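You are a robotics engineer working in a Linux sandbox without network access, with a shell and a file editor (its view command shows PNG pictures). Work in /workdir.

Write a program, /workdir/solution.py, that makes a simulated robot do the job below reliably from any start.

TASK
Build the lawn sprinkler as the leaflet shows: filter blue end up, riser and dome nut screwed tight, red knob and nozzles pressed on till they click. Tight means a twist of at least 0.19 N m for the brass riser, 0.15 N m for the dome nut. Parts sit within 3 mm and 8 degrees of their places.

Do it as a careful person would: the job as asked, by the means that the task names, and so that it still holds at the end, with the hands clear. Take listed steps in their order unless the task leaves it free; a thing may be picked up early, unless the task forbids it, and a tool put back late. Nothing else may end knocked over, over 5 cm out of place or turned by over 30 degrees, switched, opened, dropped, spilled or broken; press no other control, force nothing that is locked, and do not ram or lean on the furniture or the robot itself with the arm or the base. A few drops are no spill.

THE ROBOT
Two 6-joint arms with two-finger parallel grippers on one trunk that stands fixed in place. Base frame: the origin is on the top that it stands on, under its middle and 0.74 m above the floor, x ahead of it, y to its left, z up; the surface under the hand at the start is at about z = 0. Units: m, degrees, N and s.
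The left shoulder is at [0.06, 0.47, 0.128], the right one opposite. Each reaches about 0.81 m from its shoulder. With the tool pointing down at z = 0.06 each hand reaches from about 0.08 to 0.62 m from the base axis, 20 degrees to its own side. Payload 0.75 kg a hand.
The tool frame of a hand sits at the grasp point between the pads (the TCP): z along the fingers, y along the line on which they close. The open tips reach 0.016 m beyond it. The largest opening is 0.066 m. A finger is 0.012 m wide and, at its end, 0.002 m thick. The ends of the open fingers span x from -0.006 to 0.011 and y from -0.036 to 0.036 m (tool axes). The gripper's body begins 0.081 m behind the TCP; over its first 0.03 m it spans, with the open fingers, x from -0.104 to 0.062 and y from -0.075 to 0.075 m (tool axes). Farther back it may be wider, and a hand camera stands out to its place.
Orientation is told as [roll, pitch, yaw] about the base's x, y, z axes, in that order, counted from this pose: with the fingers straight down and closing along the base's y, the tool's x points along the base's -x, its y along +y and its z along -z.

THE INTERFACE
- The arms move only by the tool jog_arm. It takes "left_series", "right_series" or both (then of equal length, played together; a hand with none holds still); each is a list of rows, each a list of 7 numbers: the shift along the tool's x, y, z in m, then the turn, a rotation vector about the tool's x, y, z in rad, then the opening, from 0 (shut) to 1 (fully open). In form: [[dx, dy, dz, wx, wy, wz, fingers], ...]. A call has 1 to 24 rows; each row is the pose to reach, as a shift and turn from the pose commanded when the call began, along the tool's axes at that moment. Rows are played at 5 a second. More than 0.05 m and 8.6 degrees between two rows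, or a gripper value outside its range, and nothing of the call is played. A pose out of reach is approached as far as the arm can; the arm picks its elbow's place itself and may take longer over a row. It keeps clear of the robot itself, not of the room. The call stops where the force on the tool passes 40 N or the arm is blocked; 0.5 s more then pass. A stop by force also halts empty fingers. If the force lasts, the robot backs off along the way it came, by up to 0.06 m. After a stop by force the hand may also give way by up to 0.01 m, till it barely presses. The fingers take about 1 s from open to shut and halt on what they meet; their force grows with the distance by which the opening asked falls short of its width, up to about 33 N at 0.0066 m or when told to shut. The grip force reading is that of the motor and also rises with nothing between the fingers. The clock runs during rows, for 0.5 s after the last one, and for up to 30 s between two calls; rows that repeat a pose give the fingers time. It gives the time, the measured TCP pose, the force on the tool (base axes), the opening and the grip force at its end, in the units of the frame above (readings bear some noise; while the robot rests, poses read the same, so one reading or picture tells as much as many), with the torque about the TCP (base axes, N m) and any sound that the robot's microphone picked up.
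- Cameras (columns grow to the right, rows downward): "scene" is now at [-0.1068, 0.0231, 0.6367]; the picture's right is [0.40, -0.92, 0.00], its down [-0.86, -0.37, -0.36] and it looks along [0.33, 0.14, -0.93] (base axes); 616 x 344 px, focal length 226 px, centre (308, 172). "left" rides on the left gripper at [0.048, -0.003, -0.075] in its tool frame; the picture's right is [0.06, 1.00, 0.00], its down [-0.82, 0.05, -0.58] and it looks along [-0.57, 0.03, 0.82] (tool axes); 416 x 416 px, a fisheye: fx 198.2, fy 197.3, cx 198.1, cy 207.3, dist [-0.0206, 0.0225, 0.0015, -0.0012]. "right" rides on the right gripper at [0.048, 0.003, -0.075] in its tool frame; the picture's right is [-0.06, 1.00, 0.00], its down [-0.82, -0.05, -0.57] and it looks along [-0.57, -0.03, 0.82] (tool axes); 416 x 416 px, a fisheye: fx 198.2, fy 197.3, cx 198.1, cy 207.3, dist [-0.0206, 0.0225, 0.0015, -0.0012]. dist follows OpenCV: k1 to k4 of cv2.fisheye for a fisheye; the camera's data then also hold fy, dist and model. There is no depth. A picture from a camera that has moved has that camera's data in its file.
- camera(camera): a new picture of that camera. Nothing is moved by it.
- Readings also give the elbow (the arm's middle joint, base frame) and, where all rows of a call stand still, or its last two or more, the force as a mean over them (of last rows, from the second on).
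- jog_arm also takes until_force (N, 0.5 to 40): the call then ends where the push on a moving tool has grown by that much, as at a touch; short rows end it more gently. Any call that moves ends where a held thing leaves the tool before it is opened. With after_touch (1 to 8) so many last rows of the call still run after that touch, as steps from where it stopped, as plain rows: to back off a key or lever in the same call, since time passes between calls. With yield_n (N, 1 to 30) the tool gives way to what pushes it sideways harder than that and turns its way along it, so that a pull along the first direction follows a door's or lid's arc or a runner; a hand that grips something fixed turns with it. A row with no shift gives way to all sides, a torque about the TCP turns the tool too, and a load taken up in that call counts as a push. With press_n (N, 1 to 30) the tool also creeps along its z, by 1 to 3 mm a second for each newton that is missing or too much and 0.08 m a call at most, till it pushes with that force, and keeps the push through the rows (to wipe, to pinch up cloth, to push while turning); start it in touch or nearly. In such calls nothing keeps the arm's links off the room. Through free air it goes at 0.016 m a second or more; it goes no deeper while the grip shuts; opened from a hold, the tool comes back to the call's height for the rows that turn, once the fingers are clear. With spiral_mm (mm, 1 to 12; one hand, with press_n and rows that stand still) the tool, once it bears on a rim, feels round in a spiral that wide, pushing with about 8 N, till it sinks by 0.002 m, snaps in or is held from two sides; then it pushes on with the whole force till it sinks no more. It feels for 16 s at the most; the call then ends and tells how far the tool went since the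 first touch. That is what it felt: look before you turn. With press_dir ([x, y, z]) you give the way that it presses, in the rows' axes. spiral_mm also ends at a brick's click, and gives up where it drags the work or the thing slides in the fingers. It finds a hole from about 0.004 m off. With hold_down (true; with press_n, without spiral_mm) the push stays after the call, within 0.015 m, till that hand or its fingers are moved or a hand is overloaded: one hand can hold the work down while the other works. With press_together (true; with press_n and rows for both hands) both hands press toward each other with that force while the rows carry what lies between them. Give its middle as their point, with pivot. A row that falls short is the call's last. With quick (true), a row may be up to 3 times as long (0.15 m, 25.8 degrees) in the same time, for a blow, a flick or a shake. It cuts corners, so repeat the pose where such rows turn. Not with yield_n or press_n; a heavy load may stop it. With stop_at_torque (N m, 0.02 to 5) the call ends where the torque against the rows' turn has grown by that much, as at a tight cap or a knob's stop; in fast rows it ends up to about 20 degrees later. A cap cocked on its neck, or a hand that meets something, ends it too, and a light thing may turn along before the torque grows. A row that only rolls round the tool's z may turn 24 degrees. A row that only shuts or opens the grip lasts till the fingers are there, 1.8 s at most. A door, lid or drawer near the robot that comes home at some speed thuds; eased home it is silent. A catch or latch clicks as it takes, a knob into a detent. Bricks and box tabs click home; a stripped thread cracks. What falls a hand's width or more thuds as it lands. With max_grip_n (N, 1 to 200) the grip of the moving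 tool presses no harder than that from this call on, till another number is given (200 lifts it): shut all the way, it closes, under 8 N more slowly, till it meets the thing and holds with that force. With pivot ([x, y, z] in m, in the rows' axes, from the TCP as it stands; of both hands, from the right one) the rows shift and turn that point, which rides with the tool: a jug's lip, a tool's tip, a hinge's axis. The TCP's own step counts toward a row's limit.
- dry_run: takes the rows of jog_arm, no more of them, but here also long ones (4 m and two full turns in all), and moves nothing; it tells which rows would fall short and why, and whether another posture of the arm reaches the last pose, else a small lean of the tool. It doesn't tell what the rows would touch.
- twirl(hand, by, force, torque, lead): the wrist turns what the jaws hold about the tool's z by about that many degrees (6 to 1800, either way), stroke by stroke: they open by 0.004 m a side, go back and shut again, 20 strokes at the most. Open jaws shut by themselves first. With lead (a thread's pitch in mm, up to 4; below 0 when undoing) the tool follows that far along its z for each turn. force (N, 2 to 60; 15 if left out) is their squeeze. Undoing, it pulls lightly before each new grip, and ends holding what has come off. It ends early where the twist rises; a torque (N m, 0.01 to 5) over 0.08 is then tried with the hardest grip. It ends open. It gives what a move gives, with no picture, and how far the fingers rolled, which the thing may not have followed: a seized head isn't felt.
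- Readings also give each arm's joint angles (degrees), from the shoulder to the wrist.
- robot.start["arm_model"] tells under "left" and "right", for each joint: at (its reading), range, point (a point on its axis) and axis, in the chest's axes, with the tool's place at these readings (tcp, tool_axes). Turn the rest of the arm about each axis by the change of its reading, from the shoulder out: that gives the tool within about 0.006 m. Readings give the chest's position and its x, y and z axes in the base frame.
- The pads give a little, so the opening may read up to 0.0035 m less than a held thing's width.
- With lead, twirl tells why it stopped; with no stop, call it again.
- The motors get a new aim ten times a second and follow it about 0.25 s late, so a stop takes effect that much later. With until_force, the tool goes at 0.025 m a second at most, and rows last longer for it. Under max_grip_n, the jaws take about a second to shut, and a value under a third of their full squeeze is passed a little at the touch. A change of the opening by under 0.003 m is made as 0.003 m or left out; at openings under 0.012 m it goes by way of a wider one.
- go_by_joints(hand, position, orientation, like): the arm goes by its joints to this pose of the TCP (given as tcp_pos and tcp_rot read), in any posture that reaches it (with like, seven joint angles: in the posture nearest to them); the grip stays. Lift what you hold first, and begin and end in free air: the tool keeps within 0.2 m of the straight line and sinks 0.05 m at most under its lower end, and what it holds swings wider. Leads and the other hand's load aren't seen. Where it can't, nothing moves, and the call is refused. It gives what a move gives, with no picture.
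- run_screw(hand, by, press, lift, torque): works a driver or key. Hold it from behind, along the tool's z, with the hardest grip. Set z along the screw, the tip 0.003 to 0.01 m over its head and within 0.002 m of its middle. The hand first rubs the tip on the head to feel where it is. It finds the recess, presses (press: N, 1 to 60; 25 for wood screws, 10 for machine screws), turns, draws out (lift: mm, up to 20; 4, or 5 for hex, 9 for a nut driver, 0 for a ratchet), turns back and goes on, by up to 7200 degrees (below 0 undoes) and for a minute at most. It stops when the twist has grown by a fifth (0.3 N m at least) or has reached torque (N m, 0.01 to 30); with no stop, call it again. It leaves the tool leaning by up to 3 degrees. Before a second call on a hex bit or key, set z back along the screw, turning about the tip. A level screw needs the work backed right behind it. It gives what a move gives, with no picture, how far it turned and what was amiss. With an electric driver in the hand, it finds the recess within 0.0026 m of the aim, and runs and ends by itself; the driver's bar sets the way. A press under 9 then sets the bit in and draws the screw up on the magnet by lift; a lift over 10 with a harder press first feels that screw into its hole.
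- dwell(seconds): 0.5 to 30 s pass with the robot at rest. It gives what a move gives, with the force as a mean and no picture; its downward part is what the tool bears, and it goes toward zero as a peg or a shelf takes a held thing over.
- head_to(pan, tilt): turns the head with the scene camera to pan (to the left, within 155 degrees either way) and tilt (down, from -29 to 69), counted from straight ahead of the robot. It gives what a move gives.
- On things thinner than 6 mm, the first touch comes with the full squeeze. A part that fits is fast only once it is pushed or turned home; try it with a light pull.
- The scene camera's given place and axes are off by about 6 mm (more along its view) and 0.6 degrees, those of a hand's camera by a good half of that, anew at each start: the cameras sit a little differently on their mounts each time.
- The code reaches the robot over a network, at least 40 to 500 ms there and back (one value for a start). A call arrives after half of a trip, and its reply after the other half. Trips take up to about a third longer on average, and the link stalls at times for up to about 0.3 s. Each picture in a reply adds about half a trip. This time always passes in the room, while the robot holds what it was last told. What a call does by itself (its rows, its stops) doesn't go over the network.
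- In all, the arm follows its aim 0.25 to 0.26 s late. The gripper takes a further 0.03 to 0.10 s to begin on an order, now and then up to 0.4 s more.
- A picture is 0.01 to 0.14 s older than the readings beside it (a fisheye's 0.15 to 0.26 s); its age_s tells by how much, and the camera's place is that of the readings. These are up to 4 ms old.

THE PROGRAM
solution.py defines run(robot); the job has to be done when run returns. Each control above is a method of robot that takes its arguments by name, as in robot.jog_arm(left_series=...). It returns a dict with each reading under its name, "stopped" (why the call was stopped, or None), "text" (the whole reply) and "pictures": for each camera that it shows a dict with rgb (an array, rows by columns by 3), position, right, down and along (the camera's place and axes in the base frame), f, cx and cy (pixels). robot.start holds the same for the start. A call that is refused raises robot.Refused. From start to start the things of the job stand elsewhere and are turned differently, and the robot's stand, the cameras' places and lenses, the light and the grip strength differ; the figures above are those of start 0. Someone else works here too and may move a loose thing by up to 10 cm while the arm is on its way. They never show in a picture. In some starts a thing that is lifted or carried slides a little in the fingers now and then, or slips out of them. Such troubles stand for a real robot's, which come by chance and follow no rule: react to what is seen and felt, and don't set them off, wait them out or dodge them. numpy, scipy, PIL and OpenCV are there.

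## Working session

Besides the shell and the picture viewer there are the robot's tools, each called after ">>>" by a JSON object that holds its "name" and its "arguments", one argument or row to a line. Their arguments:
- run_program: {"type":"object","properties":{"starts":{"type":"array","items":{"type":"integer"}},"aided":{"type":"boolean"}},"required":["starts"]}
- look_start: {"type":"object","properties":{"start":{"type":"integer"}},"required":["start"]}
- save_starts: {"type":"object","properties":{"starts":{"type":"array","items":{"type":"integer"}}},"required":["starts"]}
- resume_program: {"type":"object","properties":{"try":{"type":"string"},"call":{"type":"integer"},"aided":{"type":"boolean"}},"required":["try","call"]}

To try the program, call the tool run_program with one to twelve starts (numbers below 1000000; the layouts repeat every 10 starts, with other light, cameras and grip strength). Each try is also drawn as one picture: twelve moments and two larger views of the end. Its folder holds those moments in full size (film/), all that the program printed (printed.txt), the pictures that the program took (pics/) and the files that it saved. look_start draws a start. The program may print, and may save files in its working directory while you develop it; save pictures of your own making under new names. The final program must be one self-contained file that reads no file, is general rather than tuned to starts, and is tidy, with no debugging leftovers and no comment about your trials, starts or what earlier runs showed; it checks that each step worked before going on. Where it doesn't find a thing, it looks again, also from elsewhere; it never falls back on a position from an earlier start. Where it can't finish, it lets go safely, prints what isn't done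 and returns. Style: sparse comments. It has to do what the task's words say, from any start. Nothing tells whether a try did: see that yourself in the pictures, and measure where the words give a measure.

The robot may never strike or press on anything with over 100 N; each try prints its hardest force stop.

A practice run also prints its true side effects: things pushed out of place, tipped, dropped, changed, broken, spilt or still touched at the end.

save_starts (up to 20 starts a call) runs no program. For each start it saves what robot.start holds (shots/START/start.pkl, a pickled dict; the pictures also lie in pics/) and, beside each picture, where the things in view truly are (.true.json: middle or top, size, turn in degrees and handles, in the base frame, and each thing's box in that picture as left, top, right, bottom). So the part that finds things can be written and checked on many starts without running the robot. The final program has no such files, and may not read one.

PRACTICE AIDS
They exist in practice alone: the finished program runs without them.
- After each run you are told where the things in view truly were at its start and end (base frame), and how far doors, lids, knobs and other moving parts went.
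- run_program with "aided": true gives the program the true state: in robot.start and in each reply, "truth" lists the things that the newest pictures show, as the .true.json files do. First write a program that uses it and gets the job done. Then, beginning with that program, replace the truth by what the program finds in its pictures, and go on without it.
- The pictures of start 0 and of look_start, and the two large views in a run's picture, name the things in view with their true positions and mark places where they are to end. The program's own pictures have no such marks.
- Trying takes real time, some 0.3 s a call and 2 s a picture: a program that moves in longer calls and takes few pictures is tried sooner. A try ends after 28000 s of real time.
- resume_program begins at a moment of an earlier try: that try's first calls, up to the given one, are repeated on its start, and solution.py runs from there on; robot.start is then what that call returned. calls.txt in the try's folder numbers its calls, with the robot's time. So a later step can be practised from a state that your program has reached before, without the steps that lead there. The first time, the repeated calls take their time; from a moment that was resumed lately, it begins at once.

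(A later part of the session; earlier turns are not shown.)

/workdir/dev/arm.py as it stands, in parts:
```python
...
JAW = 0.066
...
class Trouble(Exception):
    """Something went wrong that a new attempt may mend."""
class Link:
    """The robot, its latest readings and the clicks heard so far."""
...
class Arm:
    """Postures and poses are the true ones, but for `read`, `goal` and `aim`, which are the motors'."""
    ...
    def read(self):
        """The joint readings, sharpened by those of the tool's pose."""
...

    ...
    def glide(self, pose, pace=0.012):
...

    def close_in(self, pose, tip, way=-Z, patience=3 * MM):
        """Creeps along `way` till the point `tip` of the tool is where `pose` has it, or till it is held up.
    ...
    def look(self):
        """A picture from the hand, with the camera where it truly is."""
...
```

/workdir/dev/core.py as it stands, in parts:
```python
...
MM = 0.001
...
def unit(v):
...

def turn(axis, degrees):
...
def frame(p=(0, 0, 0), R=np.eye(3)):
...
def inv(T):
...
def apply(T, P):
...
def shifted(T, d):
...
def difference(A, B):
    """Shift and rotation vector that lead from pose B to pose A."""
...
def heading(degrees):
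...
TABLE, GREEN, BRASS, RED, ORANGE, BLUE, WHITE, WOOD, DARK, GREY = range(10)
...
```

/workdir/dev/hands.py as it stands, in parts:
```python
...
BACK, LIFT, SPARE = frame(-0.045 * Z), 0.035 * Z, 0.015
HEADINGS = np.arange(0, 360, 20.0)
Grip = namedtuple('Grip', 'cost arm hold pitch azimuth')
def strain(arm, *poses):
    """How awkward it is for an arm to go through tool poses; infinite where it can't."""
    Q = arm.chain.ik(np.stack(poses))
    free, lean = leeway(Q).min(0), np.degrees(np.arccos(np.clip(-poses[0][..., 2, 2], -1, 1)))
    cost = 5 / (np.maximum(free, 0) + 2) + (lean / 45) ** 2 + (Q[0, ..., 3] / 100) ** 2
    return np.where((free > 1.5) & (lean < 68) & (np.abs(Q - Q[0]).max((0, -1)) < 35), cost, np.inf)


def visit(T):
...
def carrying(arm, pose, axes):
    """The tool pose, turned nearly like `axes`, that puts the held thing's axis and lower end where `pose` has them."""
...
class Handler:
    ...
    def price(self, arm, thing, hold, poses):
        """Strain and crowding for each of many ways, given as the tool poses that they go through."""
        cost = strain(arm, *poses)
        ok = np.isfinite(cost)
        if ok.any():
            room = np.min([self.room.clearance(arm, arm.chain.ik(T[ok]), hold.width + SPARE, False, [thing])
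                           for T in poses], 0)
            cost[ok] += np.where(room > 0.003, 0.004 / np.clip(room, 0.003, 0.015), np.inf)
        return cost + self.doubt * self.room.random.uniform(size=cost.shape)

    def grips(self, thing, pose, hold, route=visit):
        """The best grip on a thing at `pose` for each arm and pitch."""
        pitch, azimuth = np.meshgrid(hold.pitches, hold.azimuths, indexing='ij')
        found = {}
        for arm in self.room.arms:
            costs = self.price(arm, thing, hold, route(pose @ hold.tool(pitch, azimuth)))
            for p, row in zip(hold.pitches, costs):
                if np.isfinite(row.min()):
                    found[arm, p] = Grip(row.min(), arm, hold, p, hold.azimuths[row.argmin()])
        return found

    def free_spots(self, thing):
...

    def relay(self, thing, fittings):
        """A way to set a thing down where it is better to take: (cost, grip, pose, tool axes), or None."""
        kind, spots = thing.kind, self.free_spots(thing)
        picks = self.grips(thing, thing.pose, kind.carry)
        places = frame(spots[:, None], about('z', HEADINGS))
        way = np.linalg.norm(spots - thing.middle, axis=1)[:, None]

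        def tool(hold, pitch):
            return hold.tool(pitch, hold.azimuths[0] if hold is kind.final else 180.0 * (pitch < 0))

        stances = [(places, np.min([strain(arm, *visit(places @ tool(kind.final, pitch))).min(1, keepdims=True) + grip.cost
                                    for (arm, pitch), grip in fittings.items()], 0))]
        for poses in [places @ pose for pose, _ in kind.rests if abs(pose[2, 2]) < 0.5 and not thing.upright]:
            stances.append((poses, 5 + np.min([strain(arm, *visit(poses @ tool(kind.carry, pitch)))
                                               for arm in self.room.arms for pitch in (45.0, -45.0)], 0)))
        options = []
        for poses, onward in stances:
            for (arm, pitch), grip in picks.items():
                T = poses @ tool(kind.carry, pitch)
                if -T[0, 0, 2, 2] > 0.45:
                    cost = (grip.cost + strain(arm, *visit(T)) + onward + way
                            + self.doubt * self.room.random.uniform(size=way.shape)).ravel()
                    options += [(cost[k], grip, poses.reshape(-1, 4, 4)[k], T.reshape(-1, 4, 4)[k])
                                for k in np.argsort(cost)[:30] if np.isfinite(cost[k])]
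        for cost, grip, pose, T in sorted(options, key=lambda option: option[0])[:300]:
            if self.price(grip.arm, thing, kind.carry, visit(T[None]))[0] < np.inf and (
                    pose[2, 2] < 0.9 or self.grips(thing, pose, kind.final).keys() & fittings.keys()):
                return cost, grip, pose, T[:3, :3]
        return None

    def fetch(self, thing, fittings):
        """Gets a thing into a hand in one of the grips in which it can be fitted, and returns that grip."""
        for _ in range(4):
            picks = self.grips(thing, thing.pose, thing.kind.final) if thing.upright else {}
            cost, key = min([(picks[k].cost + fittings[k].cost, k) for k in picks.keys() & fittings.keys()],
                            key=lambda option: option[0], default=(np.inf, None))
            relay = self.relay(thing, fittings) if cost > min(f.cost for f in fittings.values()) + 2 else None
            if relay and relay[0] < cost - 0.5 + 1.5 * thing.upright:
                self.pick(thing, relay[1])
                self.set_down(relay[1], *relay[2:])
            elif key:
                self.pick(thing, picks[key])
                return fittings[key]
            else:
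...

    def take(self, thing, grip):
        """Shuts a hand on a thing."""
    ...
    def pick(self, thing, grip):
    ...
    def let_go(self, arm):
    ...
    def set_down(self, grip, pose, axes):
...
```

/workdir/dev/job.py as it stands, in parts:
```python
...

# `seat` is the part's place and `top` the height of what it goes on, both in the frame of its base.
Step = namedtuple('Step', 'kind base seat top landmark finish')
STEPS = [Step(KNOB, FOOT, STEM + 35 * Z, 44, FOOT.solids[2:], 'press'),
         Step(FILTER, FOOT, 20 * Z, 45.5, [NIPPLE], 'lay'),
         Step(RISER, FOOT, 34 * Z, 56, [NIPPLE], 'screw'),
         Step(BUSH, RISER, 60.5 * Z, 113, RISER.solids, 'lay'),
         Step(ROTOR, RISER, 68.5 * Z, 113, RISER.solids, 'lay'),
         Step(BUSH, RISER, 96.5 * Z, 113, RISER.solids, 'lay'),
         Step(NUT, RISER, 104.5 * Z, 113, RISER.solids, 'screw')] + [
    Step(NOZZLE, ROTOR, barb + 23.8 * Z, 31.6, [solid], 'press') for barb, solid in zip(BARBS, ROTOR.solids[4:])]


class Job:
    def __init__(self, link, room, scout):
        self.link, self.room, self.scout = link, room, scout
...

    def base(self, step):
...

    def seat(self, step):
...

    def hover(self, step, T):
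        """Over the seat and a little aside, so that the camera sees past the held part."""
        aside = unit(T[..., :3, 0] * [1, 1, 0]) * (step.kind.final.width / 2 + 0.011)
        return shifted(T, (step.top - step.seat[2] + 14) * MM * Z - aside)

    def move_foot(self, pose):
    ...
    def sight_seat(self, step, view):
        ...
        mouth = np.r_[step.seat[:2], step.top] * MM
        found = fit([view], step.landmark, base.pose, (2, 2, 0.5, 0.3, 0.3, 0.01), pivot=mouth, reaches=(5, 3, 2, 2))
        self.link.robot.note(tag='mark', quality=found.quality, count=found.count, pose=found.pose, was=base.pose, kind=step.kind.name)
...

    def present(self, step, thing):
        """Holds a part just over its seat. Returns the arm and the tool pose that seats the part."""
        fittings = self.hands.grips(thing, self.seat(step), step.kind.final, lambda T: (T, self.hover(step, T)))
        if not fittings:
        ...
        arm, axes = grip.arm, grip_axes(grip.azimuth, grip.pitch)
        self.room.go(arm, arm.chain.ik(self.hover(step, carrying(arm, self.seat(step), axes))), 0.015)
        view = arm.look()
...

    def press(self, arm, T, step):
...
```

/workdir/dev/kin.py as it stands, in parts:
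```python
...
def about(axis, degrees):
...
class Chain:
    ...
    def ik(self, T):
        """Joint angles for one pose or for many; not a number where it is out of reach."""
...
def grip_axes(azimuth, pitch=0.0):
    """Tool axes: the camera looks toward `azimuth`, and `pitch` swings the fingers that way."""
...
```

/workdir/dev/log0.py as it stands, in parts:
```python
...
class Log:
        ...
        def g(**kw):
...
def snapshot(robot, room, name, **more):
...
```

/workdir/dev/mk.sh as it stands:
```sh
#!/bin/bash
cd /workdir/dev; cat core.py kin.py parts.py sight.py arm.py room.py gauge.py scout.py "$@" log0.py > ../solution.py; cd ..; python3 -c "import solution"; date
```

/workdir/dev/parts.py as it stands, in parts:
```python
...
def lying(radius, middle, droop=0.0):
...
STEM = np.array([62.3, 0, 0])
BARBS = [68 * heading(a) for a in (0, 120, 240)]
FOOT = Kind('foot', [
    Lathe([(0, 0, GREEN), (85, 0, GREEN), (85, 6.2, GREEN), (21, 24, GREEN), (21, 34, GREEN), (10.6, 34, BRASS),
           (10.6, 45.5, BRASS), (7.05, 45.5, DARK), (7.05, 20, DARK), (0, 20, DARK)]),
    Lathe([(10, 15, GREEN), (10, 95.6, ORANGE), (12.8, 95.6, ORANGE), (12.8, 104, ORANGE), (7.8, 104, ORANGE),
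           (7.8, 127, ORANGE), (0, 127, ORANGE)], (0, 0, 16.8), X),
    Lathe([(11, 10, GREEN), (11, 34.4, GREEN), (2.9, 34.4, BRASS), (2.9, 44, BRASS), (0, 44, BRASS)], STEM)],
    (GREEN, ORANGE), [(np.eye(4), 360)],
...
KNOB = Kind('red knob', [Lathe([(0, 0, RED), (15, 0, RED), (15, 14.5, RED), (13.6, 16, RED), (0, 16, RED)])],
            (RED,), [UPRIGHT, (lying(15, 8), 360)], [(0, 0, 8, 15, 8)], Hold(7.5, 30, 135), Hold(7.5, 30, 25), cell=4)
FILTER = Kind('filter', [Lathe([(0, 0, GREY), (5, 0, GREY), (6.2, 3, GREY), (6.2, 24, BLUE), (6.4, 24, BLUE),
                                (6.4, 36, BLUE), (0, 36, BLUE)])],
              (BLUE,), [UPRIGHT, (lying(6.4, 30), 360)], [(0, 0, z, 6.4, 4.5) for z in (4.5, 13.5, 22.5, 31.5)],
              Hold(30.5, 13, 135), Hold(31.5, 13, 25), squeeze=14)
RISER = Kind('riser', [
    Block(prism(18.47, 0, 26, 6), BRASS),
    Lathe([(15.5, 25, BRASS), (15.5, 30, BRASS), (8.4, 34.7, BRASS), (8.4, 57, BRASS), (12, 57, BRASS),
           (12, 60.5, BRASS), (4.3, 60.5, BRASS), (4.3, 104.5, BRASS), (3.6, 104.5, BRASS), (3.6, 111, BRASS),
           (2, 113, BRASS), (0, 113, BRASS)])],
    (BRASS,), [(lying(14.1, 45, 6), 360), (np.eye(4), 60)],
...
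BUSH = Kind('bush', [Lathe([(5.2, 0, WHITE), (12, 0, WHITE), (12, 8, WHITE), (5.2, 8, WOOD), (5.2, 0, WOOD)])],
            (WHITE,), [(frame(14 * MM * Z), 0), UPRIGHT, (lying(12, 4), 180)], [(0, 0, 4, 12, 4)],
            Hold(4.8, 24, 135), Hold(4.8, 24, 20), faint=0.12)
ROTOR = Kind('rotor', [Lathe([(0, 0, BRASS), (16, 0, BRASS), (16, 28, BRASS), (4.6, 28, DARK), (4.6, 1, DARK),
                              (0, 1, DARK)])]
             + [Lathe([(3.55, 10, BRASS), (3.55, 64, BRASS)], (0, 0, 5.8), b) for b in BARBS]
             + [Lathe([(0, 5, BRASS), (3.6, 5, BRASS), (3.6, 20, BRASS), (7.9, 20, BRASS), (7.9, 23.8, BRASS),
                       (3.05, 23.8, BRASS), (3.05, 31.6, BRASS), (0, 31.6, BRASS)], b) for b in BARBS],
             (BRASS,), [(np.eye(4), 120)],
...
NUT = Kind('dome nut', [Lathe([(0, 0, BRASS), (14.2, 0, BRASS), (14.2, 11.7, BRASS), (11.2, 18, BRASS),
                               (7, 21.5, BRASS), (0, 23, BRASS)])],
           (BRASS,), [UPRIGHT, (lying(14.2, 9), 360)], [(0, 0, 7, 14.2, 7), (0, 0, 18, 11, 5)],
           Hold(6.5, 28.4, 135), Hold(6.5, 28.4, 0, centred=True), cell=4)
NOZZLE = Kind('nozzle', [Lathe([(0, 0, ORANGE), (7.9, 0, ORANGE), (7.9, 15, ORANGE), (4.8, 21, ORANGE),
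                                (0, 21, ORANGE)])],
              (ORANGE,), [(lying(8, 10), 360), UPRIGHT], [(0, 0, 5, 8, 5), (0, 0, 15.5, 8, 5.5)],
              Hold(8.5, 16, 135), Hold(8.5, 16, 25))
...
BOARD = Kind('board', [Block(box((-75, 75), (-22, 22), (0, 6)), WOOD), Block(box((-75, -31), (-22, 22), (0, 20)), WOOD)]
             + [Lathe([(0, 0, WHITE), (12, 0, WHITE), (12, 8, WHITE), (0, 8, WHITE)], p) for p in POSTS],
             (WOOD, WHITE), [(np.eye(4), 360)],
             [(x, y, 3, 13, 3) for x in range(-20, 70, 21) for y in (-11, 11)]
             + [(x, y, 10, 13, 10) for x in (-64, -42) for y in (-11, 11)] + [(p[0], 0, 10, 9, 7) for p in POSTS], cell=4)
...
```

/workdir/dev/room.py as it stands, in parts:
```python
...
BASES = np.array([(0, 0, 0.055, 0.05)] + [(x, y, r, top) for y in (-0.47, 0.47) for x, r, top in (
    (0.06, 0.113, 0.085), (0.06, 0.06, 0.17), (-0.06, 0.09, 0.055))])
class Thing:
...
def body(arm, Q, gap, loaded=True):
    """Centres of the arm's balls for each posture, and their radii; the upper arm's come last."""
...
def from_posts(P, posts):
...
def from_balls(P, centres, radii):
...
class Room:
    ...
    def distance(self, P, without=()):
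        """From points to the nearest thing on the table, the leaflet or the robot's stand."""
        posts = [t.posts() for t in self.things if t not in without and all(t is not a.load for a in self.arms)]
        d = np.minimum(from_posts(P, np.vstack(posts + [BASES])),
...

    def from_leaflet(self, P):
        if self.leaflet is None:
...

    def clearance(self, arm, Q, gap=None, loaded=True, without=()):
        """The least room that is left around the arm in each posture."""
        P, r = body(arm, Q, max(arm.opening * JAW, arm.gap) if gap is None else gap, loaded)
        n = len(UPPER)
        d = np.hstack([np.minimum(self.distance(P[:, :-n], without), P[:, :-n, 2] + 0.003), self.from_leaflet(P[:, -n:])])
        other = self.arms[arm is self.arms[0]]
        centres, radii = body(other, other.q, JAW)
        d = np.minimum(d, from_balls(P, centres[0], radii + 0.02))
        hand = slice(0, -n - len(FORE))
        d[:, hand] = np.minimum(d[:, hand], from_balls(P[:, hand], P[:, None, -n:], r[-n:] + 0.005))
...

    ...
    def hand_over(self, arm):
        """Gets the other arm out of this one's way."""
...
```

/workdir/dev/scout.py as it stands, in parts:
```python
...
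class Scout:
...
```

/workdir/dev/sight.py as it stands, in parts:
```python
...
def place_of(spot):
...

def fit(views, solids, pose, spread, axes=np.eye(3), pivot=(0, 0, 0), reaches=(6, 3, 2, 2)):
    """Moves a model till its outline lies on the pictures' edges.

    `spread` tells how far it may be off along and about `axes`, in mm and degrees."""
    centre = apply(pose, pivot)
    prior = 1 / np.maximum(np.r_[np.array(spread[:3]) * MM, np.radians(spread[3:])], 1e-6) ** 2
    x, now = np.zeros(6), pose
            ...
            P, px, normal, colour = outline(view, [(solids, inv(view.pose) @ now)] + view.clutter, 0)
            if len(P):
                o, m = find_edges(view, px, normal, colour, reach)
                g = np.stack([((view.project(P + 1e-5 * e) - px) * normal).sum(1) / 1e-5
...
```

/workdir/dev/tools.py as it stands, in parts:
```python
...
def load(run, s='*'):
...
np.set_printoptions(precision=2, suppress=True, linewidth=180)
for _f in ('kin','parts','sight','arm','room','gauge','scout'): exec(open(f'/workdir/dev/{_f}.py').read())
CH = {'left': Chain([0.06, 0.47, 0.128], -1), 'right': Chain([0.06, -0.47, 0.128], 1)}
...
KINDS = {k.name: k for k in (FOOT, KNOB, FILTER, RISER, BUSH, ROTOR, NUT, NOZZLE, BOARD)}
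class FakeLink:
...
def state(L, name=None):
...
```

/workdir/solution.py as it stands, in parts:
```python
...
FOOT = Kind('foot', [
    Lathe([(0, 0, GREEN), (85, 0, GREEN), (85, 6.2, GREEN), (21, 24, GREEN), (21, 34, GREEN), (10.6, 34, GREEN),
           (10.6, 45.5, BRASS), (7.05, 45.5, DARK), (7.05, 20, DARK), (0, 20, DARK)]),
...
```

View /tmp/a.png

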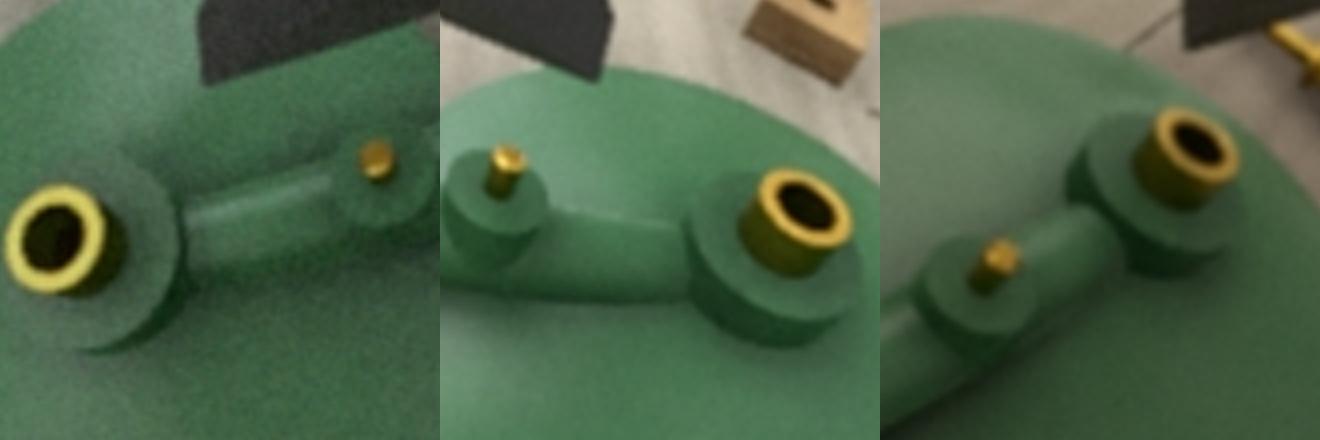

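```bash
cd /workdir/dev; export PYTHONPATH=$PYTHONPATH:.; python3 - <<'E'
import re
s = open('parts.py').read()
s = re.sub(r"NIPPLE = .*\n", "", s).replace("(21, 34, GREEN), (10.6, 34, BRASS),", "(21, 34, GREEN), (10.6, 34, GREEN),")
s = s.replace("(2.9, 34.4, BRASS), (2.9, 44, BRASS)", "(2.9, 34.4, GREEN), (2.9, 39, BRASS), (2.9, 44, BRASS)")
open('parts.py', 'w').write(s)
s = open('sight.py').read()
s = s.replace("reaches=(6, 3, 2, 2)):", "reaches=(6, 3, 2, 2), span=1.0):").replace('''in mm and degrees."""
    centre''', '''in mm and degrees.
    Only what lies within `span` of the pivot counts."""
    centre''')
s = s.replace('''            if len(P):
                o, m''', '''            near = np.linalg.norm(apply(view.pose, P) - apply(now, pivot), axis=1) < span
            P, px, normal, colour = P[near], px[near], normal[near], colour[:, near]
            if len(P):
                o, m''')
open('sight.py', 'w').write(s)
s = open('job.py').read()
a = s.index("# `seat`"); b = s.index("class Job")
s = s[:a] + '''# `seat` is the part's place and `top` the height of what it goes on, both in the frame of its base.
# What lies within `span` of that top shows where it is.
Step = namedtuple('Step', 'kind base seat top span finish')
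STEPS = [Step(KNOB, FOOT, STEM + 35 * Z, 44, 12, 'press'),
         Step(FILTER, FOOT, 20 * Z, 45.5, 14, 'lay'),
         Step(RISER, FOOT, 34 * Z, 56, 18, 'screw'),
         Step(BUSH, RISER, 60.5 * Z, 113, 25, 'lay'),
         Step(ROTOR, RISER, 68.5 * Z, 113, 25, 'lay'),
         Step(BUSH, ROTOR, 28 * Z, 44.5, 30, 'lay'),
         Step(NUT, RISER, 104.5 * Z, 113, 12, 'screw')] + [
    Step(NOZZLE, ROTOR, barb + 23.8 * Z, 31.6, 16, 'press') for barb in BARBS]


''' + s[b:]
s = s.replace("fit([view], step.landmark, base.pose, (2, 2, 0.5, 0.3, 0.3, 0.01), pivot=mouth, reaches=(5, 3, 2, 2))", "fit([view], base.kind.solids, base.pose, (2, 2, 0.5, 0.3, 0.3, 0.01), pivot=mouth, span=step.span * MM)")
open('job.py', 'w').write(s)
E
cat > resume.py <<'E'
"""usage: resume.py run start name  -> writes /workdir/dev/state.py and prints the call number"""
from tools import *
import sys, base64, zlib
L = load(int(sys.argv[1]), sys.argv[2]); st = dict(state(L, sys.argv[3] if len(sys.argv) > 3 else None))
def plain(v):
    if isinstance(v, np.ndarray): return ('np', v.tolist())
    if isinstance(v, np.generic): return v.item()
    if isinstance(v, dict): return {k: plain(x) for k, x in v.items()}
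    if isinstance(v, (list, tuple)): return [plain(x) for x in v]
    return v
open('/workdir/dev/state.py', 'w').write('STATE = ' + repr(plain(st)) + '\n')
print('resume', glob.glob(f'/workdir/runs/{int(sys.argv[1]):03d}_start{sys.argv[2]}')[0], 'call', st['call'], st['name'])
E
cat >> log0.py <<'E'
def unplain(v):
    if isinstance(v, tuple): return np.array(v[1])
    if isinstance(v, dict): return {k: unplain(x) for k, x in v.items()}
    if isinstance(v, list): return [unplain(x) for x in v]
    return v
def restore(robot):
    st = unplain(STATE); link = Link(robot); arms = []
    robot.calls = st['call']
    kinds = {k.name: k for k in (FOOT, KNOB, FILTER, RISER, BUSH, ROTOR, NUT, NOZZLE, BOARD)}
    for hand, d in zip(('left', 'right'), st['arms']):
        link.reading = dict(robot.start, pictures={hand: dict(rgb=np.full((8, 8, 3), 99), position=[0, 0, 0], right=X, down=Y, along=Z, f=1, cx=1, cy=1)})
        a = Arm(link, hand); a.chain = Chain(d['shoulder'], a.stated.sense)
        for k in ('offset', 'mount', 'aim', 'slack', 'opening'): setattr(a, k, d[k])
        arms.append(a)
    room = Room(arms); room.leaflet = st['leaflet']
    for d in st['things']:
        t = Thing(kinds[d['kind']], d['pose']); vars(t).update({k: v for k, v in d.items() if k != 'kind'}); room.things.append(t)
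    return link, room, Scout(link, room), st['more']
def truth(robot, name):
    T = next(r['truth'] for n, kw, r in robot.log[::-1] if r.get('truth'))
    return [(t['centre'], t['yaw'], t['tilt']) for t in (T if isinstance(T, list) else T['things']) if name in t['name']]
E
sed -i 's/gauge.py scout.py "\$@"/gauge.py scout.py hands.py job.py "$@"/' mk.sh; sed -i "s/'gauge','scout')/'gauge','scout','hands','job')/" tools.py
cat > e11.py <<'E'
def main(robot):
    link, room, scout, more = restore(robot)
    job = Job(link, room, scout)
    for k, step in enumerate(STEPS[:2]):
        thing = next(t for t in room.things if t.kind is step.kind and t.seat is None)
        arm, T = job.present(step, thing)
        tip = arm.grasp[:3, 3]
        left = arm.close_in(T, tip)
        print('left', round(left / MM, 1), ((apply(arm.pose, tip) - apply(T, tip)) / MM).round(1))
        arm.look()
        if step.finish == 'press': job.press(arm, T, step)
        arm.look()
        job.hands.let_go(arm); thing.seat = k
        arm.glide(arm.pose @ BACK, 0.008)
        arm.look()
        print(truth(robot, 'foot'), truth(robot, step.kind.name.split()[-1]))
        snapshot(robot, room, f'step{k}')
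E
python3 resume.py 18 11 && ./mk.sh state.py e11.py
```

```text
resume /workdir/runs/018_start11 call 131 surveyed
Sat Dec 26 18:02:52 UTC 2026
```

>>> {"name": "resume_program", "arguments": {
  "try": "runs/018_start11",
  "call": 131,
  "aided": true
}}

```text
start 11: the program crashed; ended at 462 s after 85 calls; force stops 0; side effects: none; picture: runs/019_start11/film.png
truly, at the start (base frame, m): sprinkler foot middle [0.347, 0.125, 0.023], turned 134.0 degrees; water filter middle [0.439, -0.097, 0.018], turned 47.0 degrees; nylon bush middle [0.17, -0.082, 0.018], turned 35.0 degrees; nylon bush middle [0.211, -0.054, 0.018], turned 35.0 degrees; sprinkler rotor middle [0.52, 0.339, 0.016], turned 32.0 degrees; brass riser middle [0.547, 0.035, 0.013], turned -88.0 degrees; spray nozzle middle [0.483, 0.183, 0.008], turned 161.0 degrees; spray nozzle middle [0.479, -0.01, 0.008], turned 53.0 degrees; spray nozzle middle [0.596, 0.22, 0.008], turned 158.0 degrees; dome nut middle [0.419, -0.041, 0.012], turned -31.0 degrees; flow knob middle [0.387, -0.13, 0.008], turned -137.0 degrees; leaflet middle [0.227, 0.3, 0.133], turned 58.0 degrees; parts board middle [0.213, -0.052, 0.01], turned 35.0 degrees
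truly, at the end (base frame, m): sprinkler foot middle [0.347, 0.125, 0.023], turned 134.0 degrees; water filter middle [0.439, -0.097, 0.018], turned 47.0 degrees; nylon bush middle [0.17, -0.082, 0.018], turned 35.0 degrees; nylon bush middle [0.211, -0.054, 0.018], turned 35.0 degrees; sprinkler rotor middle [0.52, 0.339, 0.016], turned 32.0 degrees; brass riser middle [0.547, 0.035, 0.013], turned -88.0 degrees; spray nozzle middle [0.483, 0.183, 0.008], turned 161.0 degrees; spray nozzle middle [0.479, -0.01, 0.008], turned 53.0 degrees; spray nozzle middle [0.596, 0.22, 0.008], turned 158.0 degrees; dome nut middle [0.419, -0.041, 0.012], turned -31.0 degrees; flow knob middle [0.321, -0.08, 0.008], turned -147.0 degrees; parts board middle [0.213, -0.052, 0.01], turned 35.0 degrees; leaflet middle [0.227, 0.3, 0.133], turned 58.0 degrees
take red knob right 0.0 0.7; set [32. -8.] up; take red knob right -5.0 0.8; set [32. -8.] up; take red knob right -5.0 0.8; set [32. -8.] up; take red knob right -5.0 0.8; set [32. -8.] up; Traceback (most recent call last):
  File "<frozen runpy>", line 203, in _run_module_as_main
  File "<frozen runpy>", line 88, in _run_code
  File "solution.py", line 1653, in run
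    try: main(robot)
         ~~~~^^^^^^^
  File "solution.py", line 1622, in main
    arm, T = job.present(step, thing)
             ~~~~~~~~~~~^^^^^^^^^^^^^
  File "solution.py", line 1597, in present
    grip = self.hands.fetch(thing, fittings)
  File "solution.py", line 1461, in fetch
    raise Trouble(f'no grip on the {thing.kind.name} was found')
<run_path>.Trouble: no grip on the red knob was found
```

```bash
cd /workdir/dev; export PYTHONPATH=$PYTHONPATH:.; python3 - <<'E'
s = open('room.py').read()
s = s.replace('''    def clearance(self, arm, Q, gap=None, loaded=True, without=()):
        """The least room that is left around the arm in each posture."""
        P, r = body(arm, Q, max(arm.opening * JAW, arm.gap) if gap is None else gap, loaded)''', '''    def clearance(self, arm, Q, gap=None, handling=None):
        """The least room that is left around the arm in each posture.

        With `handling`, that thing is no obstacle, nor is the other arm, which will make way."""
        P, r = body(arm, Q, max(arm.opening * JAW, arm.gap) if gap is None else gap, not handling)''')
s = s.replace("self.distance(P[:, :-n], without)", "self.distance(P[:, :-n], [handling])")
s = s.replace('''        other = self.arms[arm is self.arms[0]]
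        centres, radii = body(other, other.q, JAW)
        d = np.minimum(d, from_balls(P, centres[0], radii + 0.02))
''', '''        if not handling:
            other = self.arms[arm is self.arms[0]]
            centres, radii = body(other, other.q, JAW)
            d = np.minimum(d, from_balls(P, centres[0], radii + 0.02))
''')
open('room.py', 'w').write(s)
s = open('hands.py').read()
s = s.replace("hold.width + SPARE, False, [thing])", "hold.width + SPARE, thing)").replace("if relay and relay[0] < cost - 0.5 + 1.5 * thing.upright:", "if relay and relay[0] < cost:").replace("fittings.values()) + 2 else None", "fittings.values()) + 2.5 else None")
open('hands.py', 'w').write(s)
E
cat > notes.py <<'E'
from tools import *
import sys
L = load(int(sys.argv[1]), sys.argv[2]); tags = sys.argv[3].split(','); lo, hi = (map(int, sys.argv[4:6]) if len(sys.argv) > 4 else (0, 99999))
def d(A, B, pivot=np.zeros(3)):
    x = difference(A @ frame(pivot), B @ frame(pivot)); return ' '.join(f'{v:.1f}' for v in np.r_[x[:3] / MM, np.degrees(x[3:])])
creep = []
for i, (n, kw, r) in enumerate(L):
    if not lo <= i <= hi: continue
    if n == 'note' and kw['tag'] == 'creep':
        creep.append(','.join(f'{v:.1f}' for v in kw['miss'] / MM)); continue
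    if n != 'note' and 'events' in tags and (r.get('stopped') or 'sound' in r.get('text', '')): print(i, n, r['stopped'], [l for l in r['text'].split('\n') if 'sound' in l])
    if n != 'note': continue
    if creep and 'creep' in tags: print(i, 'creep', ' | '.join(creep))
    creep = []
    t = kw['tag']
    if t not in tags: continue
    if t in ('refresh', 'foot', 'mark'): print(i, t, kw.get('kind', ''), f"q{kw['quality']:.2f} s{kw.get('shown', 0):.2f} n{kw['count']}", d(kw['pose'], kw['was']))
    elif t == 'inhand': p = KINDS[kw['kind']].final.height * Z; print(i, t, kw['kind'], np.round(kw['quality'], 2), kw['count'], 'wide', d(kw['wide'], kw['was'], p), 'near', d(kw['near'], kw['was'], p))
    elif t == 'spot': print(i, t, kw['kind'], f"{kw['score']:.2f} q{kw['quality']:.2f}", kw['pose'][:3, 3] / MM, kw['pose'][:3, 2])
    else: print(i, {k: v for k, v in kw.items() if k not in ('things', 'arms', 'leaflet')})
E
python3 notes.py 19 11 refresh,inhand,creep 0 80; ./mk.sh state.py e11.py
```

```text
3 refresh red knob q0.94 s0.96 n72 -0.6 0.8 -0.1 -0.0 -0.0 -0.0
7 refresh red knob q0.94 s0.96 n87 0.2 0.2 -0.2 -0.0 -0.0 -0.0
21 creep -0.6,0.9,-4.2 | -1.0,-0.1,-3.0 | -0.4,-0.5,-1.6 | -0.1,-0.1,-0.3
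21 inhand red knob [0.88 0.88] 112 wide -0.4 -0.1 0.1 0.3 0.4 -0.1 near -0.4 -0.1 0.1 0.1 0.4 -0.0
35 creep 1.3,1.4,-7.1 | 0.4,0.2,-4.3 | 0.3,0.2,-3.0 | -0.6,-1.3,-3.3
35 refresh red knob q0.87 s0.96 n72 0.6 -0.7 -0.5 -0.0 -0.0 -0.0
39 refresh red knob q0.92 s0.96 n87 -0.2 0.2 0.0 -0.0 -0.0 0.0
53 creep -0.8,1.3,-2.5 | 0.1,0.6,-1.8 | 0.4,0.5,-0.8 | 0.9,-0.0,0.2
53 inhand red knob [0.87 0.86] 99 wide -0.3 -0.1 0.2 -0.2 3.7 -0.1 near -0.1 -0.0 0.0 -0.1 0.9 -0.2
71 creep -0.3,0.3,-6.0 | -0.2,-0.7,-5.9 | -0.2,-1.0,-4.2 | 0.2,-0.2,-2.4 | 0.4,0.4,-1.7 | 0.3,0.2,-1.7
71 refresh red knob q0.87 s0.96 n71 0.7 0.9 -0.4 -0.0 -0.0 -0.0
75 refresh red knob q0.87 s0.96 n87 -0.1 -0.1 -0.1 -0.0 -0.0 0.0
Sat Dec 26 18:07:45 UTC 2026
```

>>> {"name": "resume_program", "arguments": {
  "try": "runs/018_start11",
  "call": 131,
  "aided": true
}}

```text
start 11: the program crashed; ended at 361 s after 14 calls; force stops 0; side effects: sp wheel is still touched; picture: runs/020_start11/film.png
truly, at the start (base frame, m): sprinkler foot middle [0.347, 0.125, 0.023], turned 134.0 degrees; water filter middle [0.439, -0.097, 0.018], turned 47.0 degrees; nylon bush middle [0.17, -0.082, 0.018], turned 35.0 degrees; nylon bush middle [0.211, -0.054, 0.018], turned 35.0 degrees; sprinkler rotor middle [0.52, 0.339, 0.016], turned 32.0 degrees; brass riser middle [0.547, 0.035, 0.013], turned -88.0 degrees; spray nozzle middle [0.483, 0.183, 0.008], turned 161.0 degrees; spray nozzle middle [0.479, -0.01, 0.008], turned 53.0 degrees; spray nozzle middle [0.596, 0.22, 0.008], turned 158.0 degrees; dome nut middle [0.419, -0.041, 0.012], turned -31.0 degrees; flow knob middle [0.387, -0.13, 0.008], turned -137.0 degrees; leaflet middle [0.227, 0.3, 0.133], turned 58.0 degrees; parts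 board middle [0.213, -0.052, 0.01], turned 35.0 degrees
truly, at the end (base frame, m): sprinkler foot middle [0.347, 0.125, 0.023], turned 134.0 degrees; water filter middle [0.439, -0.097, 0.018], turned 47.0 degrees; nylon bush middle [0.17, -0.082, 0.018], turned 35.0 degrees; nylon bush middle [0.211, -0.054, 0.018], turned 35.0 degrees; sprinkler rotor middle [0.52, 0.339, 0.016], turned 32.0 degrees; brass riser middle [0.547, 0.035, 0.013], turned -88.0 degrees; spray nozzle middle [0.483, 0.183, 0.008], turned 161.0 degrees; spray nozzle middle [0.596, 0.22, 0.008], turned 158.0 degrees; dome nut middle [0.419, -0.041, 0.012], turned -31.0 degrees; flow knob middle [0.316, 0.13, 0.069], turned -177.0 degrees; leaflet middle [0.227, 0.3, 0.133], turned 58.0 degrees; parts board middle [0.213, -0.052, 0.01], turned 35.0 degrees
take red knob right -25.0 1.1; Traceback (most recent call last):
  File "<frozen runpy>", line 203, in _run_module_as_main
  File "<frozen runpy>", line 88, in _run_code
  File "solution.py", line 1656, in run
    try: main(robot)
         ~~~~^^^^^^^
  File "solution.py", line 1625, in main
    arm, T = job.present(step, thing)
             ~~~~~~~~~~~^^^^^^^^^^^^^
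  File "solution.py", line 1607, in present
    arm.glide(shifted(T, (step.top - step.seat[2] + 12) * MM * Z), 0.008)
    ~~~~~~~~~^^^^^^^^^^^^^^^^^^^^^^^^^^^^^^^^^^^^^^^^^^^^^^^^^^^^^^^^^^^^
  File "solution.py", line 874, in glide
    raise Trouble(f'the {self.hand} arm cannot reach')
<run_path>.Trouble: the right arm cannot reach
```

```bash
cd /workdir/dev; export PYTHONPATH=$PYTHONPATH:.; python3 - <<'E'
s = open('job.py').read()
s = s.replace('''    def hover(self, step, T):
        """Over the seat and a little aside, so that the camera sees past the held part."""
        aside = unit(T[..., :3, 0] * [1, 1, 0]) * (step.kind.final.width / 2 + 0.011)
        return shifted(T, (step.top - step.seat[2] + 14) * MM * Z - aside)
''', '''    def approach(self, step, T):
        """Tool poses: at the seat, over it, and a little aside, where the camera sees past the held part."""
        over = shifted(T, (step.top - step.seat[2] + 12) * MM * Z)
        return T, over, shifted(over, 0.002 * Z - unit(T[..., :3, 0] * [1, 1, 0]) * (step.kind.final.width / 2 + 0.011))
''')
s = s.replace("lambda T: (T, self.hover(step, T)))", "partial(self.approach, step), 4)")
s = s.replace("arm.chain.ik(self.hover(step, carrying(arm, self.seat(step), axes)))", "arm.chain.ik(self.approach(step, carrying(arm, self.seat(step), axes))[2])")
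s = s.replace("arm.glide(shifted(T, (step.top - step.seat[2] + 12) * MM * Z), 0.008)", "arm.glide(self.approach(step, T)[1], 0.008)")
open('job.py', 'w').write(s)
s = open('hands.py').read()
s = s.replace("def grips(self, thing, pose, hold, route=visit):", "def grips(self, thing, pose, hold, route=visit, weight=1):").replace("Grip(row.min(), arm", "Grip(weight * row.min(), arm")
s = s.replace("(free > 1.5)", "(free > 2.5)")
open('hands.py', 'w').write(s)
E
./mk.sh state.py e11.py
```

```text
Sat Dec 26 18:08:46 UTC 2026
```

>>> {"name": "resume_program", "arguments": {
  "try": "runs/018_start11",
  "call": 131,
  "aided": true
}}

```text
start 11: the program crashed; ended at 467 s after 89 calls; force stops 0; side effects: none; picture: runs/021_start11/film.png
truly, at the start (base frame, m): sprinkler foot middle [0.347, 0.125, 0.023], turned 134.0 degrees; water filter middle [0.439, -0.097, 0.018], turned 47.0 degrees; nylon bush middle [0.17, -0.082, 0.018], turned 35.0 degrees; nylon bush middle [0.211, -0.054, 0.018], turned 35.0 degrees; sprinkler rotor middle [0.52, 0.339, 0.016], turned 32.0 degrees; brass riser middle [0.547, 0.035, 0.013], turned -88.0 degrees; spray nozzle middle [0.483, 0.183, 0.008], turned 161.0 degrees; spray nozzle middle [0.479, -0.01, 0.008], turned 53.0 degrees; spray nozzle middle [0.596, 0.22, 0.008], turned 158.0 degrees; dome nut middle [0.419, -0.041, 0.012], turned -31.0 degrees; flow knob middle [0.387, -0.13, 0.008], turned -137.0 degrees; leaflet middle [0.227, 0.3, 0.133], turned 58.0 degrees; parts board middle [0.213, -0.052, 0.01], turned 35.0 degrees
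truly, at the end (base frame, m): sprinkler foot middle [0.347, 0.125, 0.023], turned 134.0 degrees; nylon bush middle [0.17, -0.082, 0.018], turned 35.0 degrees; nylon bush middle [0.211, -0.054, 0.018], turned 35.0 degrees; sprinkler rotor middle [0.52, 0.339, 0.016], turned 32.0 degrees; brass riser middle [0.547, 0.035, 0.013], turned -88.0 degrees; spray nozzle middle [0.483, 0.183, 0.008], turned 161.0 degrees; spray nozzle middle [0.479, -0.01, 0.008], turned 53.0 degrees; spray nozzle middle [0.596, 0.22, 0.008], turned 158.0 degrees; dome nut middle [0.419, -0.041, 0.012], turned -31.0 degrees; flow knob middle [0.322, -0.079, 0.008], turned -167.0 degrees; parts board middle [0.213, -0.052, 0.01], turned 35.0 degrees; leaflet middle [0.227, 0.3, 0.133], turned 58.0 degrees
take red knob right 0.0 0.7; set [32. -8.] up; take red knob right -5.0 0.8; set [32. -8.] up; take red knob right -5.0 0.8; set [32. -8.] up; take red knob right -5.0 0.8; set [32. -8.] up; Traceback (most recent call last):
  File "<frozen runpy>", line 203, in _run_module_as_main
  File "<frozen runpy>", line 88, in _run_code
  File "solution.py", line 1656, in run
    try: main(robot)
         ~~~~^^^^^^^
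  File "solution.py", line 1625, in main
    arm, T = job.present(step, thing)
             ~~~~~~~~~~~^^^^^^^^^^^^^
  File "solution.py", line 1600, in present
    grip = self.hands.fetch(thing, fittings)
  File "solution.py", line 1464, in fetch
    raise Trouble(f'no grip on the {thing.kind.name} was found')
<run_path>.Trouble: no grip on the red knob was found
```

```bash
cd /workdir/dev; export PYTHONPATH=$PYTHONPATH:.; python3 - <<'E'
s = open('room.py').read()
a = s.index("        posts = [t.posts() for t"); b = s.index("    def from_leaflet")
s = s[:a] + '''        d = np.minimum.reduce([from_posts(P, BASES), np.hypot(P[..., 0] + 0.28 * P[..., 2], P[..., 1]) - 0.03,
                               self.from_leaflet(P), np.maximum(0.76 - np.abs(P[..., 1]), P[..., 2] - 0.25)])
        for thing in self.things:
            if thing not in without and all(thing is not arm.load for arm in self.arms):
                posts = thing.posts()
                low, high = (posts[:, :2] - posts[:, 2:3]).min(0), (posts[:, :2] + posts[:, 2:3]).max(0)
                near = np.all((P > np.r_[low - 0.09, -1]) & (P < np.r_[high, posts[:, 3].max()] + 0.09), -1)
                d[near] = np.minimum(d[near], from_posts(P[near], posts))
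        return d

''' + s[b:]
open('room.py', 'w').write(s)
s = open('hands.py').read()
a = s.index("    def relay("); b = s.index("    def take(")
s = s[:a] + '''    def relay(self, thing, fittings):
        """A way to set a thing down where it is better to take: (cost, grip, pose, tool axes)."""
        kind, spots = thing.kind, self.free_spots(thing)
        picks = self.grips(thing, thing.pose, kind.carry)
        places = frame(spots[:, None], about('z', HEADINGS))

        def cost_at(poses, arm, hold, pitch):
            azimuth = hold.azimuths[0] if hold is kind.final else 180.0 * (pitch < 0)
            return self.price(arm, thing, hold, visit(poses @ hold.tool(pitch, azimuth)))

        onward = np.min([cost_at(places, grip.arm, kind.final, grip.pitch).min(1, keepdims=True) + grip.cost
                         for grip in sorted(fittings.values(), key=lambda grip: grip.cost)[:4]], 0)
        stances = [(places, np.broadcast_to(onward, places.shape[:2]))]
        for poses in [places @ pose for pose, _ in kind.rests if abs(pose[2, 2]) < 0.5 and not thing.upright]:
            stances.append((poses, onward.min() + 3 + np.min([
                cost_at(poses, arm, kind.carry, pitch) for arm in self.room.arms for pitch in (45.0, -45.0)], 0)))
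        best = (np.inf, None, None, None)
        for poses, onward in stances:
            onward = onward + 1 + np.linalg.norm(spots - thing.middle, axis=1)[:, None]
            for grip in sorted(picks.values(), key=lambda grip: grip.cost):
                tool = kind.carry.tool(grip.pitch, 180.0 * (grip.pitch < 0))
                hopeful = grip.cost + onward + ((poses @ tool)[..., 2, 2] + 1) * 3 < min(best[0], 99)
                if hopeful.any():
                    cost = grip.cost + onward[hopeful] + cost_at(poses[hopeful], grip.arm, kind.carry, grip.pitch)
                    if cost.min() < best[0]:
                        pose = poses[hopeful][cost.argmin()]
                        best = (cost.min(), grip, pose, (pose @ tool)[:3, :3])
        return best

    def choose(self, thing, fittings):
        """The next grip on a thing; with a pose and tool axes if it is to be set down first."""
        picks = self.grips(thing, thing.pose, thing.kind.final) if thing.upright else {}
        best = min([(picks[k].cost + fittings[k].cost, picks[k], None, None) for k in picks.keys() & fittings.keys()],
                   key=lambda way: way[0], default=(np.inf, None, None, None))
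        if best[0] > min(grip.cost for grip in fittings.values()) + 2.5:
            best = min(best, self.relay(thing, fittings), key=lambda way: way[0])
        if not best[1]:
            raise Trouble(f'no grip on the {thing.kind.name} was found')
        return best[1:]

    def fetch(self, thing, fittings):
        """Gets a thing into a hand in one of the grips in which it can be fitted, and returns that grip."""
        for _ in range(4):
            grip, pose, axes = self.choose(thing, fittings)
            self.pick(thing, grip)
            if pose is None:
                return fittings[grip.arm, grip.pitch]
            self.set_down(grip, pose, axes)
        raise Trouble(f'the {thing.kind.name} was not brought within reach')

''' + s[b:]
s = s.replace("HEADINGS = np.arange(0, 360, 20.0)", "HEADINGS = np.arange(0, 360, 24.0)")
open('hands.py', 'w').write(s)
E
cat > plan.py <<'E'
from tools import *
import sys, time
LAY = pickle.load(open('layouts.pkl', 'rb'))
LEAF = {0: (-0.17, -0.07, 4), 7: (-0.16, -0.07, 4), 8: (-0.24, -0.09, 10)}
def world(k, jitter=0, seed=0):
    rng = np.random.default_rng(seed); link = FakeLink([(0, 0, {})]); arms = []
    class A(Arm):
        q = None; gap = JAW
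        def __init__(s, hand):
            s.hand, s.chain, s.stated, s.link, s.load, s.opening = hand, CH[hand], CH[hand], link, None, 1.0
            s.q = np.array([-25, -25, 75, 0, 100, 0.]); s.mount = frame([0.048, 0, -0.075], np.array([[0, 1, 0], [-0.82, 0, -0.57], [-0.57, 0, 0.82]]).T)
        def follow(s, path, pace=0): s.q = path[-1]
    room = Room([A('left'), A('right')]); T = []
    for t in LAY[k]:
        c, yaw, n = np.array(t['centre']), t['yaw'], t['name']; c0 = c * [1, 1, 0] + np.r_[rng.normal(size=2) * jitter, 0] * ('b' not in n.split()[-1][:1])
        if 'foot' in n: T.insert(0, Thing(FOOT, frame(c * [1, 1, 0] - 0.021 * heading(yaw), turn(Z, yaw))))
        elif 'leaflet' in n: room.leaflet = frame(c * [1, 1, 0], turn(Z, yaw - 90))
        elif 'riser' in n: T.append(Thing(RISER, frame(c0, turn(Z, yaw + 180)) @ lying(12.9, 56.5, 6)))
        elif 'nozzle' in n: T.append(Thing(NOZZLE, frame(c0, turn(Z, yaw + 180)) @ lying(8, 10.5)))
        elif 'filter' in n: T.append(Thing(FILTER, frame(c0, turn(Z, yaw + 180)) @ (lying(6.4, 18) if t['tilt'] else np.eye(4))))
        elif 'bush' in n: T.append(Thing(BUSH, frame(c0 + 0.014 * Z)))
        else: T.append(Thing({'knob': KNOB, 'rotor': ROTOR, 'nut': NUT, 'board': BOARD}[n.split()[-1]], frame(c0, turn(Z, yaw))))
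    if k in LEAF: room.leaflet = place_of(LEAF[k])
    room.things = T
    return link, room
def simulate(k, jitter=0, seed=0):
    link, room = world(k, jitter, seed); job = Job(link, room, None); H = job.hands; out = []; t0 = time.time()
    def go(arm, T):
        try: room.hand_over(arm); room.go(arm, arm.chain.ik(T))
        except Trouble: out.append('NOWAY'); arm.q = arm.chain.ik(T)
    if hasattr(job, 'better_place'):
        p = job.better_place()
        if p is not None: out.append(f'drag{((p - job.foot.pose)[:2, 3] * 100).round()}'); job.move_foot(p)
    for n, step in enumerate(STEPS):
        thing = next(t for t in room.things if t.kind is step.kind and t.seat is None); out.append(thing.kind.name.split()[-1][:3])
        fit_ = H.grips(thing, job.seat(step), step.kind.final, partial(job.approach, step), 4)
        if not fit_: out.append('NOFIT')
        else:
            for _ in range(4):
                try: g, pose, axes = H.choose(thing, fit_)
                except Trouble: out.append('NOGRIP'); break
                a = g.arm; T = thing.pose @ g.hold.tool(g.pitch, g.azimuth); a.gap = g.hold.width + SPARE; a.opening = 0
                go(a, T @ BACK); a.load, a.grasp, a.q = thing, inv(T) @ thing.pose, a.chain.ik(shifted(T, LIFT))
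                out.append(f'{a.hand[0].upper()}{g.pitch:.0f}({g.cost:.1f})')
                if pose is None:
                    f = fit_[a, g.pitch]; T = carrying(a, job.seat(step), grip_axes(f.azimuth, f.pitch)); go(a, job.approach(step, T)[2]); out.append(f'={f.cost / 4:.1f}'); a.load = None; a.q = a.chain.ik(job.approach(step, T)[1]); break
                T = carrying(a, pose, axes); go(a, shifted(T, LIFT)); thing.pose = T @ a.grasp; a.load = None; a.q = a.chain.ik(T @ BACK)
                out.append(f'>{pose[0, 3] * 100:.0f},{pose[1, 3] * 100:.0f}' + ('' if thing.upright else 'ly'))
            else: out.append('LOOP')
        thing.pose, thing.seat = job.seat(step), n; out.append('|')
    print(k, f'{time.time() - t0:.0f}s', ' '.join(out), flush=True)
if __name__ == '__main__':
    for k in map(int, sys.argv[1:]): simulate(k)
E
(python3 plan.py 0 1 2 3 4 > /tmp/p1.txt 2>&1 &  python3 plan.py 5 6 7 8 9 > /tmp/p2.txt 2>&1; wait); cat /tmp/p1.txt /tmp/p2.txt
```

```text
0 4s kno R-25(1.1) =1.5 | fil R-20(0.9) >24,-12 L-15(1.1) =1.7 | ris NOFIT | bus NOGRIP | rot L-15(0.5) =1.0 | bus L-20(1.2) =1.5 | nut NOFIT | noz L90(0.7) >27,24ly L-45(2.0) >28,28 L-10(0.7) =0.8 | noz L45(1.8) >28,32 L-20(0.8) =1.2 | noz L-90(0.8) >23,28ly L45(1.9) >28,28 L-25(1.0) =1.7 |
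1 5s kno NOGRIP | fil R-25(0.8) =1.8 | ris NOGRIP | bus NOGRIP | rot L0(0.4) =0.5 | bus L-15(1.3) =1.2 | nut L30(1.4) >44,24 L0(0.7) =0.6 | noz L85(0.9) >43,23ly L-45(2.0) >44,24 L-5(0.6) =0.6 | noz R-75(1.0) >31,-16ly R90(0.7) >31,-16ly R90(0.7) >31,-16ly R90(0.7) >31,-16ly LOOP | noz L110(0.9) >43,27ly L-45(1.9) >44,28 L0(0.6) =0.7 |
2 5s kno R-15(0.8) =0.9 | fil R45(3.0) >48,-28 R-5(0.4) =1.3 | ris R95(0.5) >43,-12ly R-45(2.1) >44,-16 R0(0.4) =0.7 | bus NOGRIP | rot L-15(0.8) =0.7 | bus NOGRIP | nut R0(0.7) =0.9 | noz L-90(1.0) >31,16ly L-45(1.9) >28,20 L-5(0.6) =0.7 | noz L-45(2.0) >32,16 L-5(0.6) =0.8 | noz L-105(1.3) >23,24ly L45(1.9) >44,-8 R-5(0.7) =0.8 |
3 6s kno R0(0.6) >32,-4 L-10(0.9) =0.6 | fil R-10(0.4) >32,0 L-10(0.6) =1.2 | ris NOFIT | bus NOGRIP | rot L-25(1.4) =0.8 | bus R25(1.5) >40,-4 L-15(1.2) =1.3 | nut NOFIT | noz L-90(0.6) >23,28ly L45(1.9) >24,28 L-25(1.0) =1.2 | noz L-110(2.0) >23,28ly L45(1.9) >24,28 L-5(0.6) =0.6 | noz L55(2.3) >32,16 L-20(0.9) =0.9 |
4 8s kno L-5(1.1) =0.5 | fil L65(1.9) >32,24 L0(0.4) =1.0 | ris L60(1.9) >28,24 L0(0.4) =0.5 | bus NOGRIP | rot L-5(0.4) =0.5 | bus R0(0.7) >32,-4 L-5(1.1) =1.1 | nut L-15(1.6) >36,24 L0(0.7) =0.6 | noz R55(1.7) >32,-4 L-10(0.9) =0.7 | noz L-95(1.2) >44,33ly L-45(1.9) >44,32 L0(0.6) =0.6 | noz L-45(2.3) >44,32 L-5(0.6) =0.7 |
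Traceback (most recent call last):
  File "/workdir/dev/plan.py", line 53, in <module>
    for k in map(int, sys.argv[1:]): simulate(k)
                                     ~~~~~~~~^^^
  File "/workdir/dev/plan.py", line 40, in simulate
    try: g, pose, axes = H.choose(thing, fit_)
                         ~~~~~~~~^^^^^^^^^^^^^
  File "<string>", line 97, in choose
  File "<string>", line 76, in relay
ValueError: zero-size array to reduction operation minimum which has no identity
```

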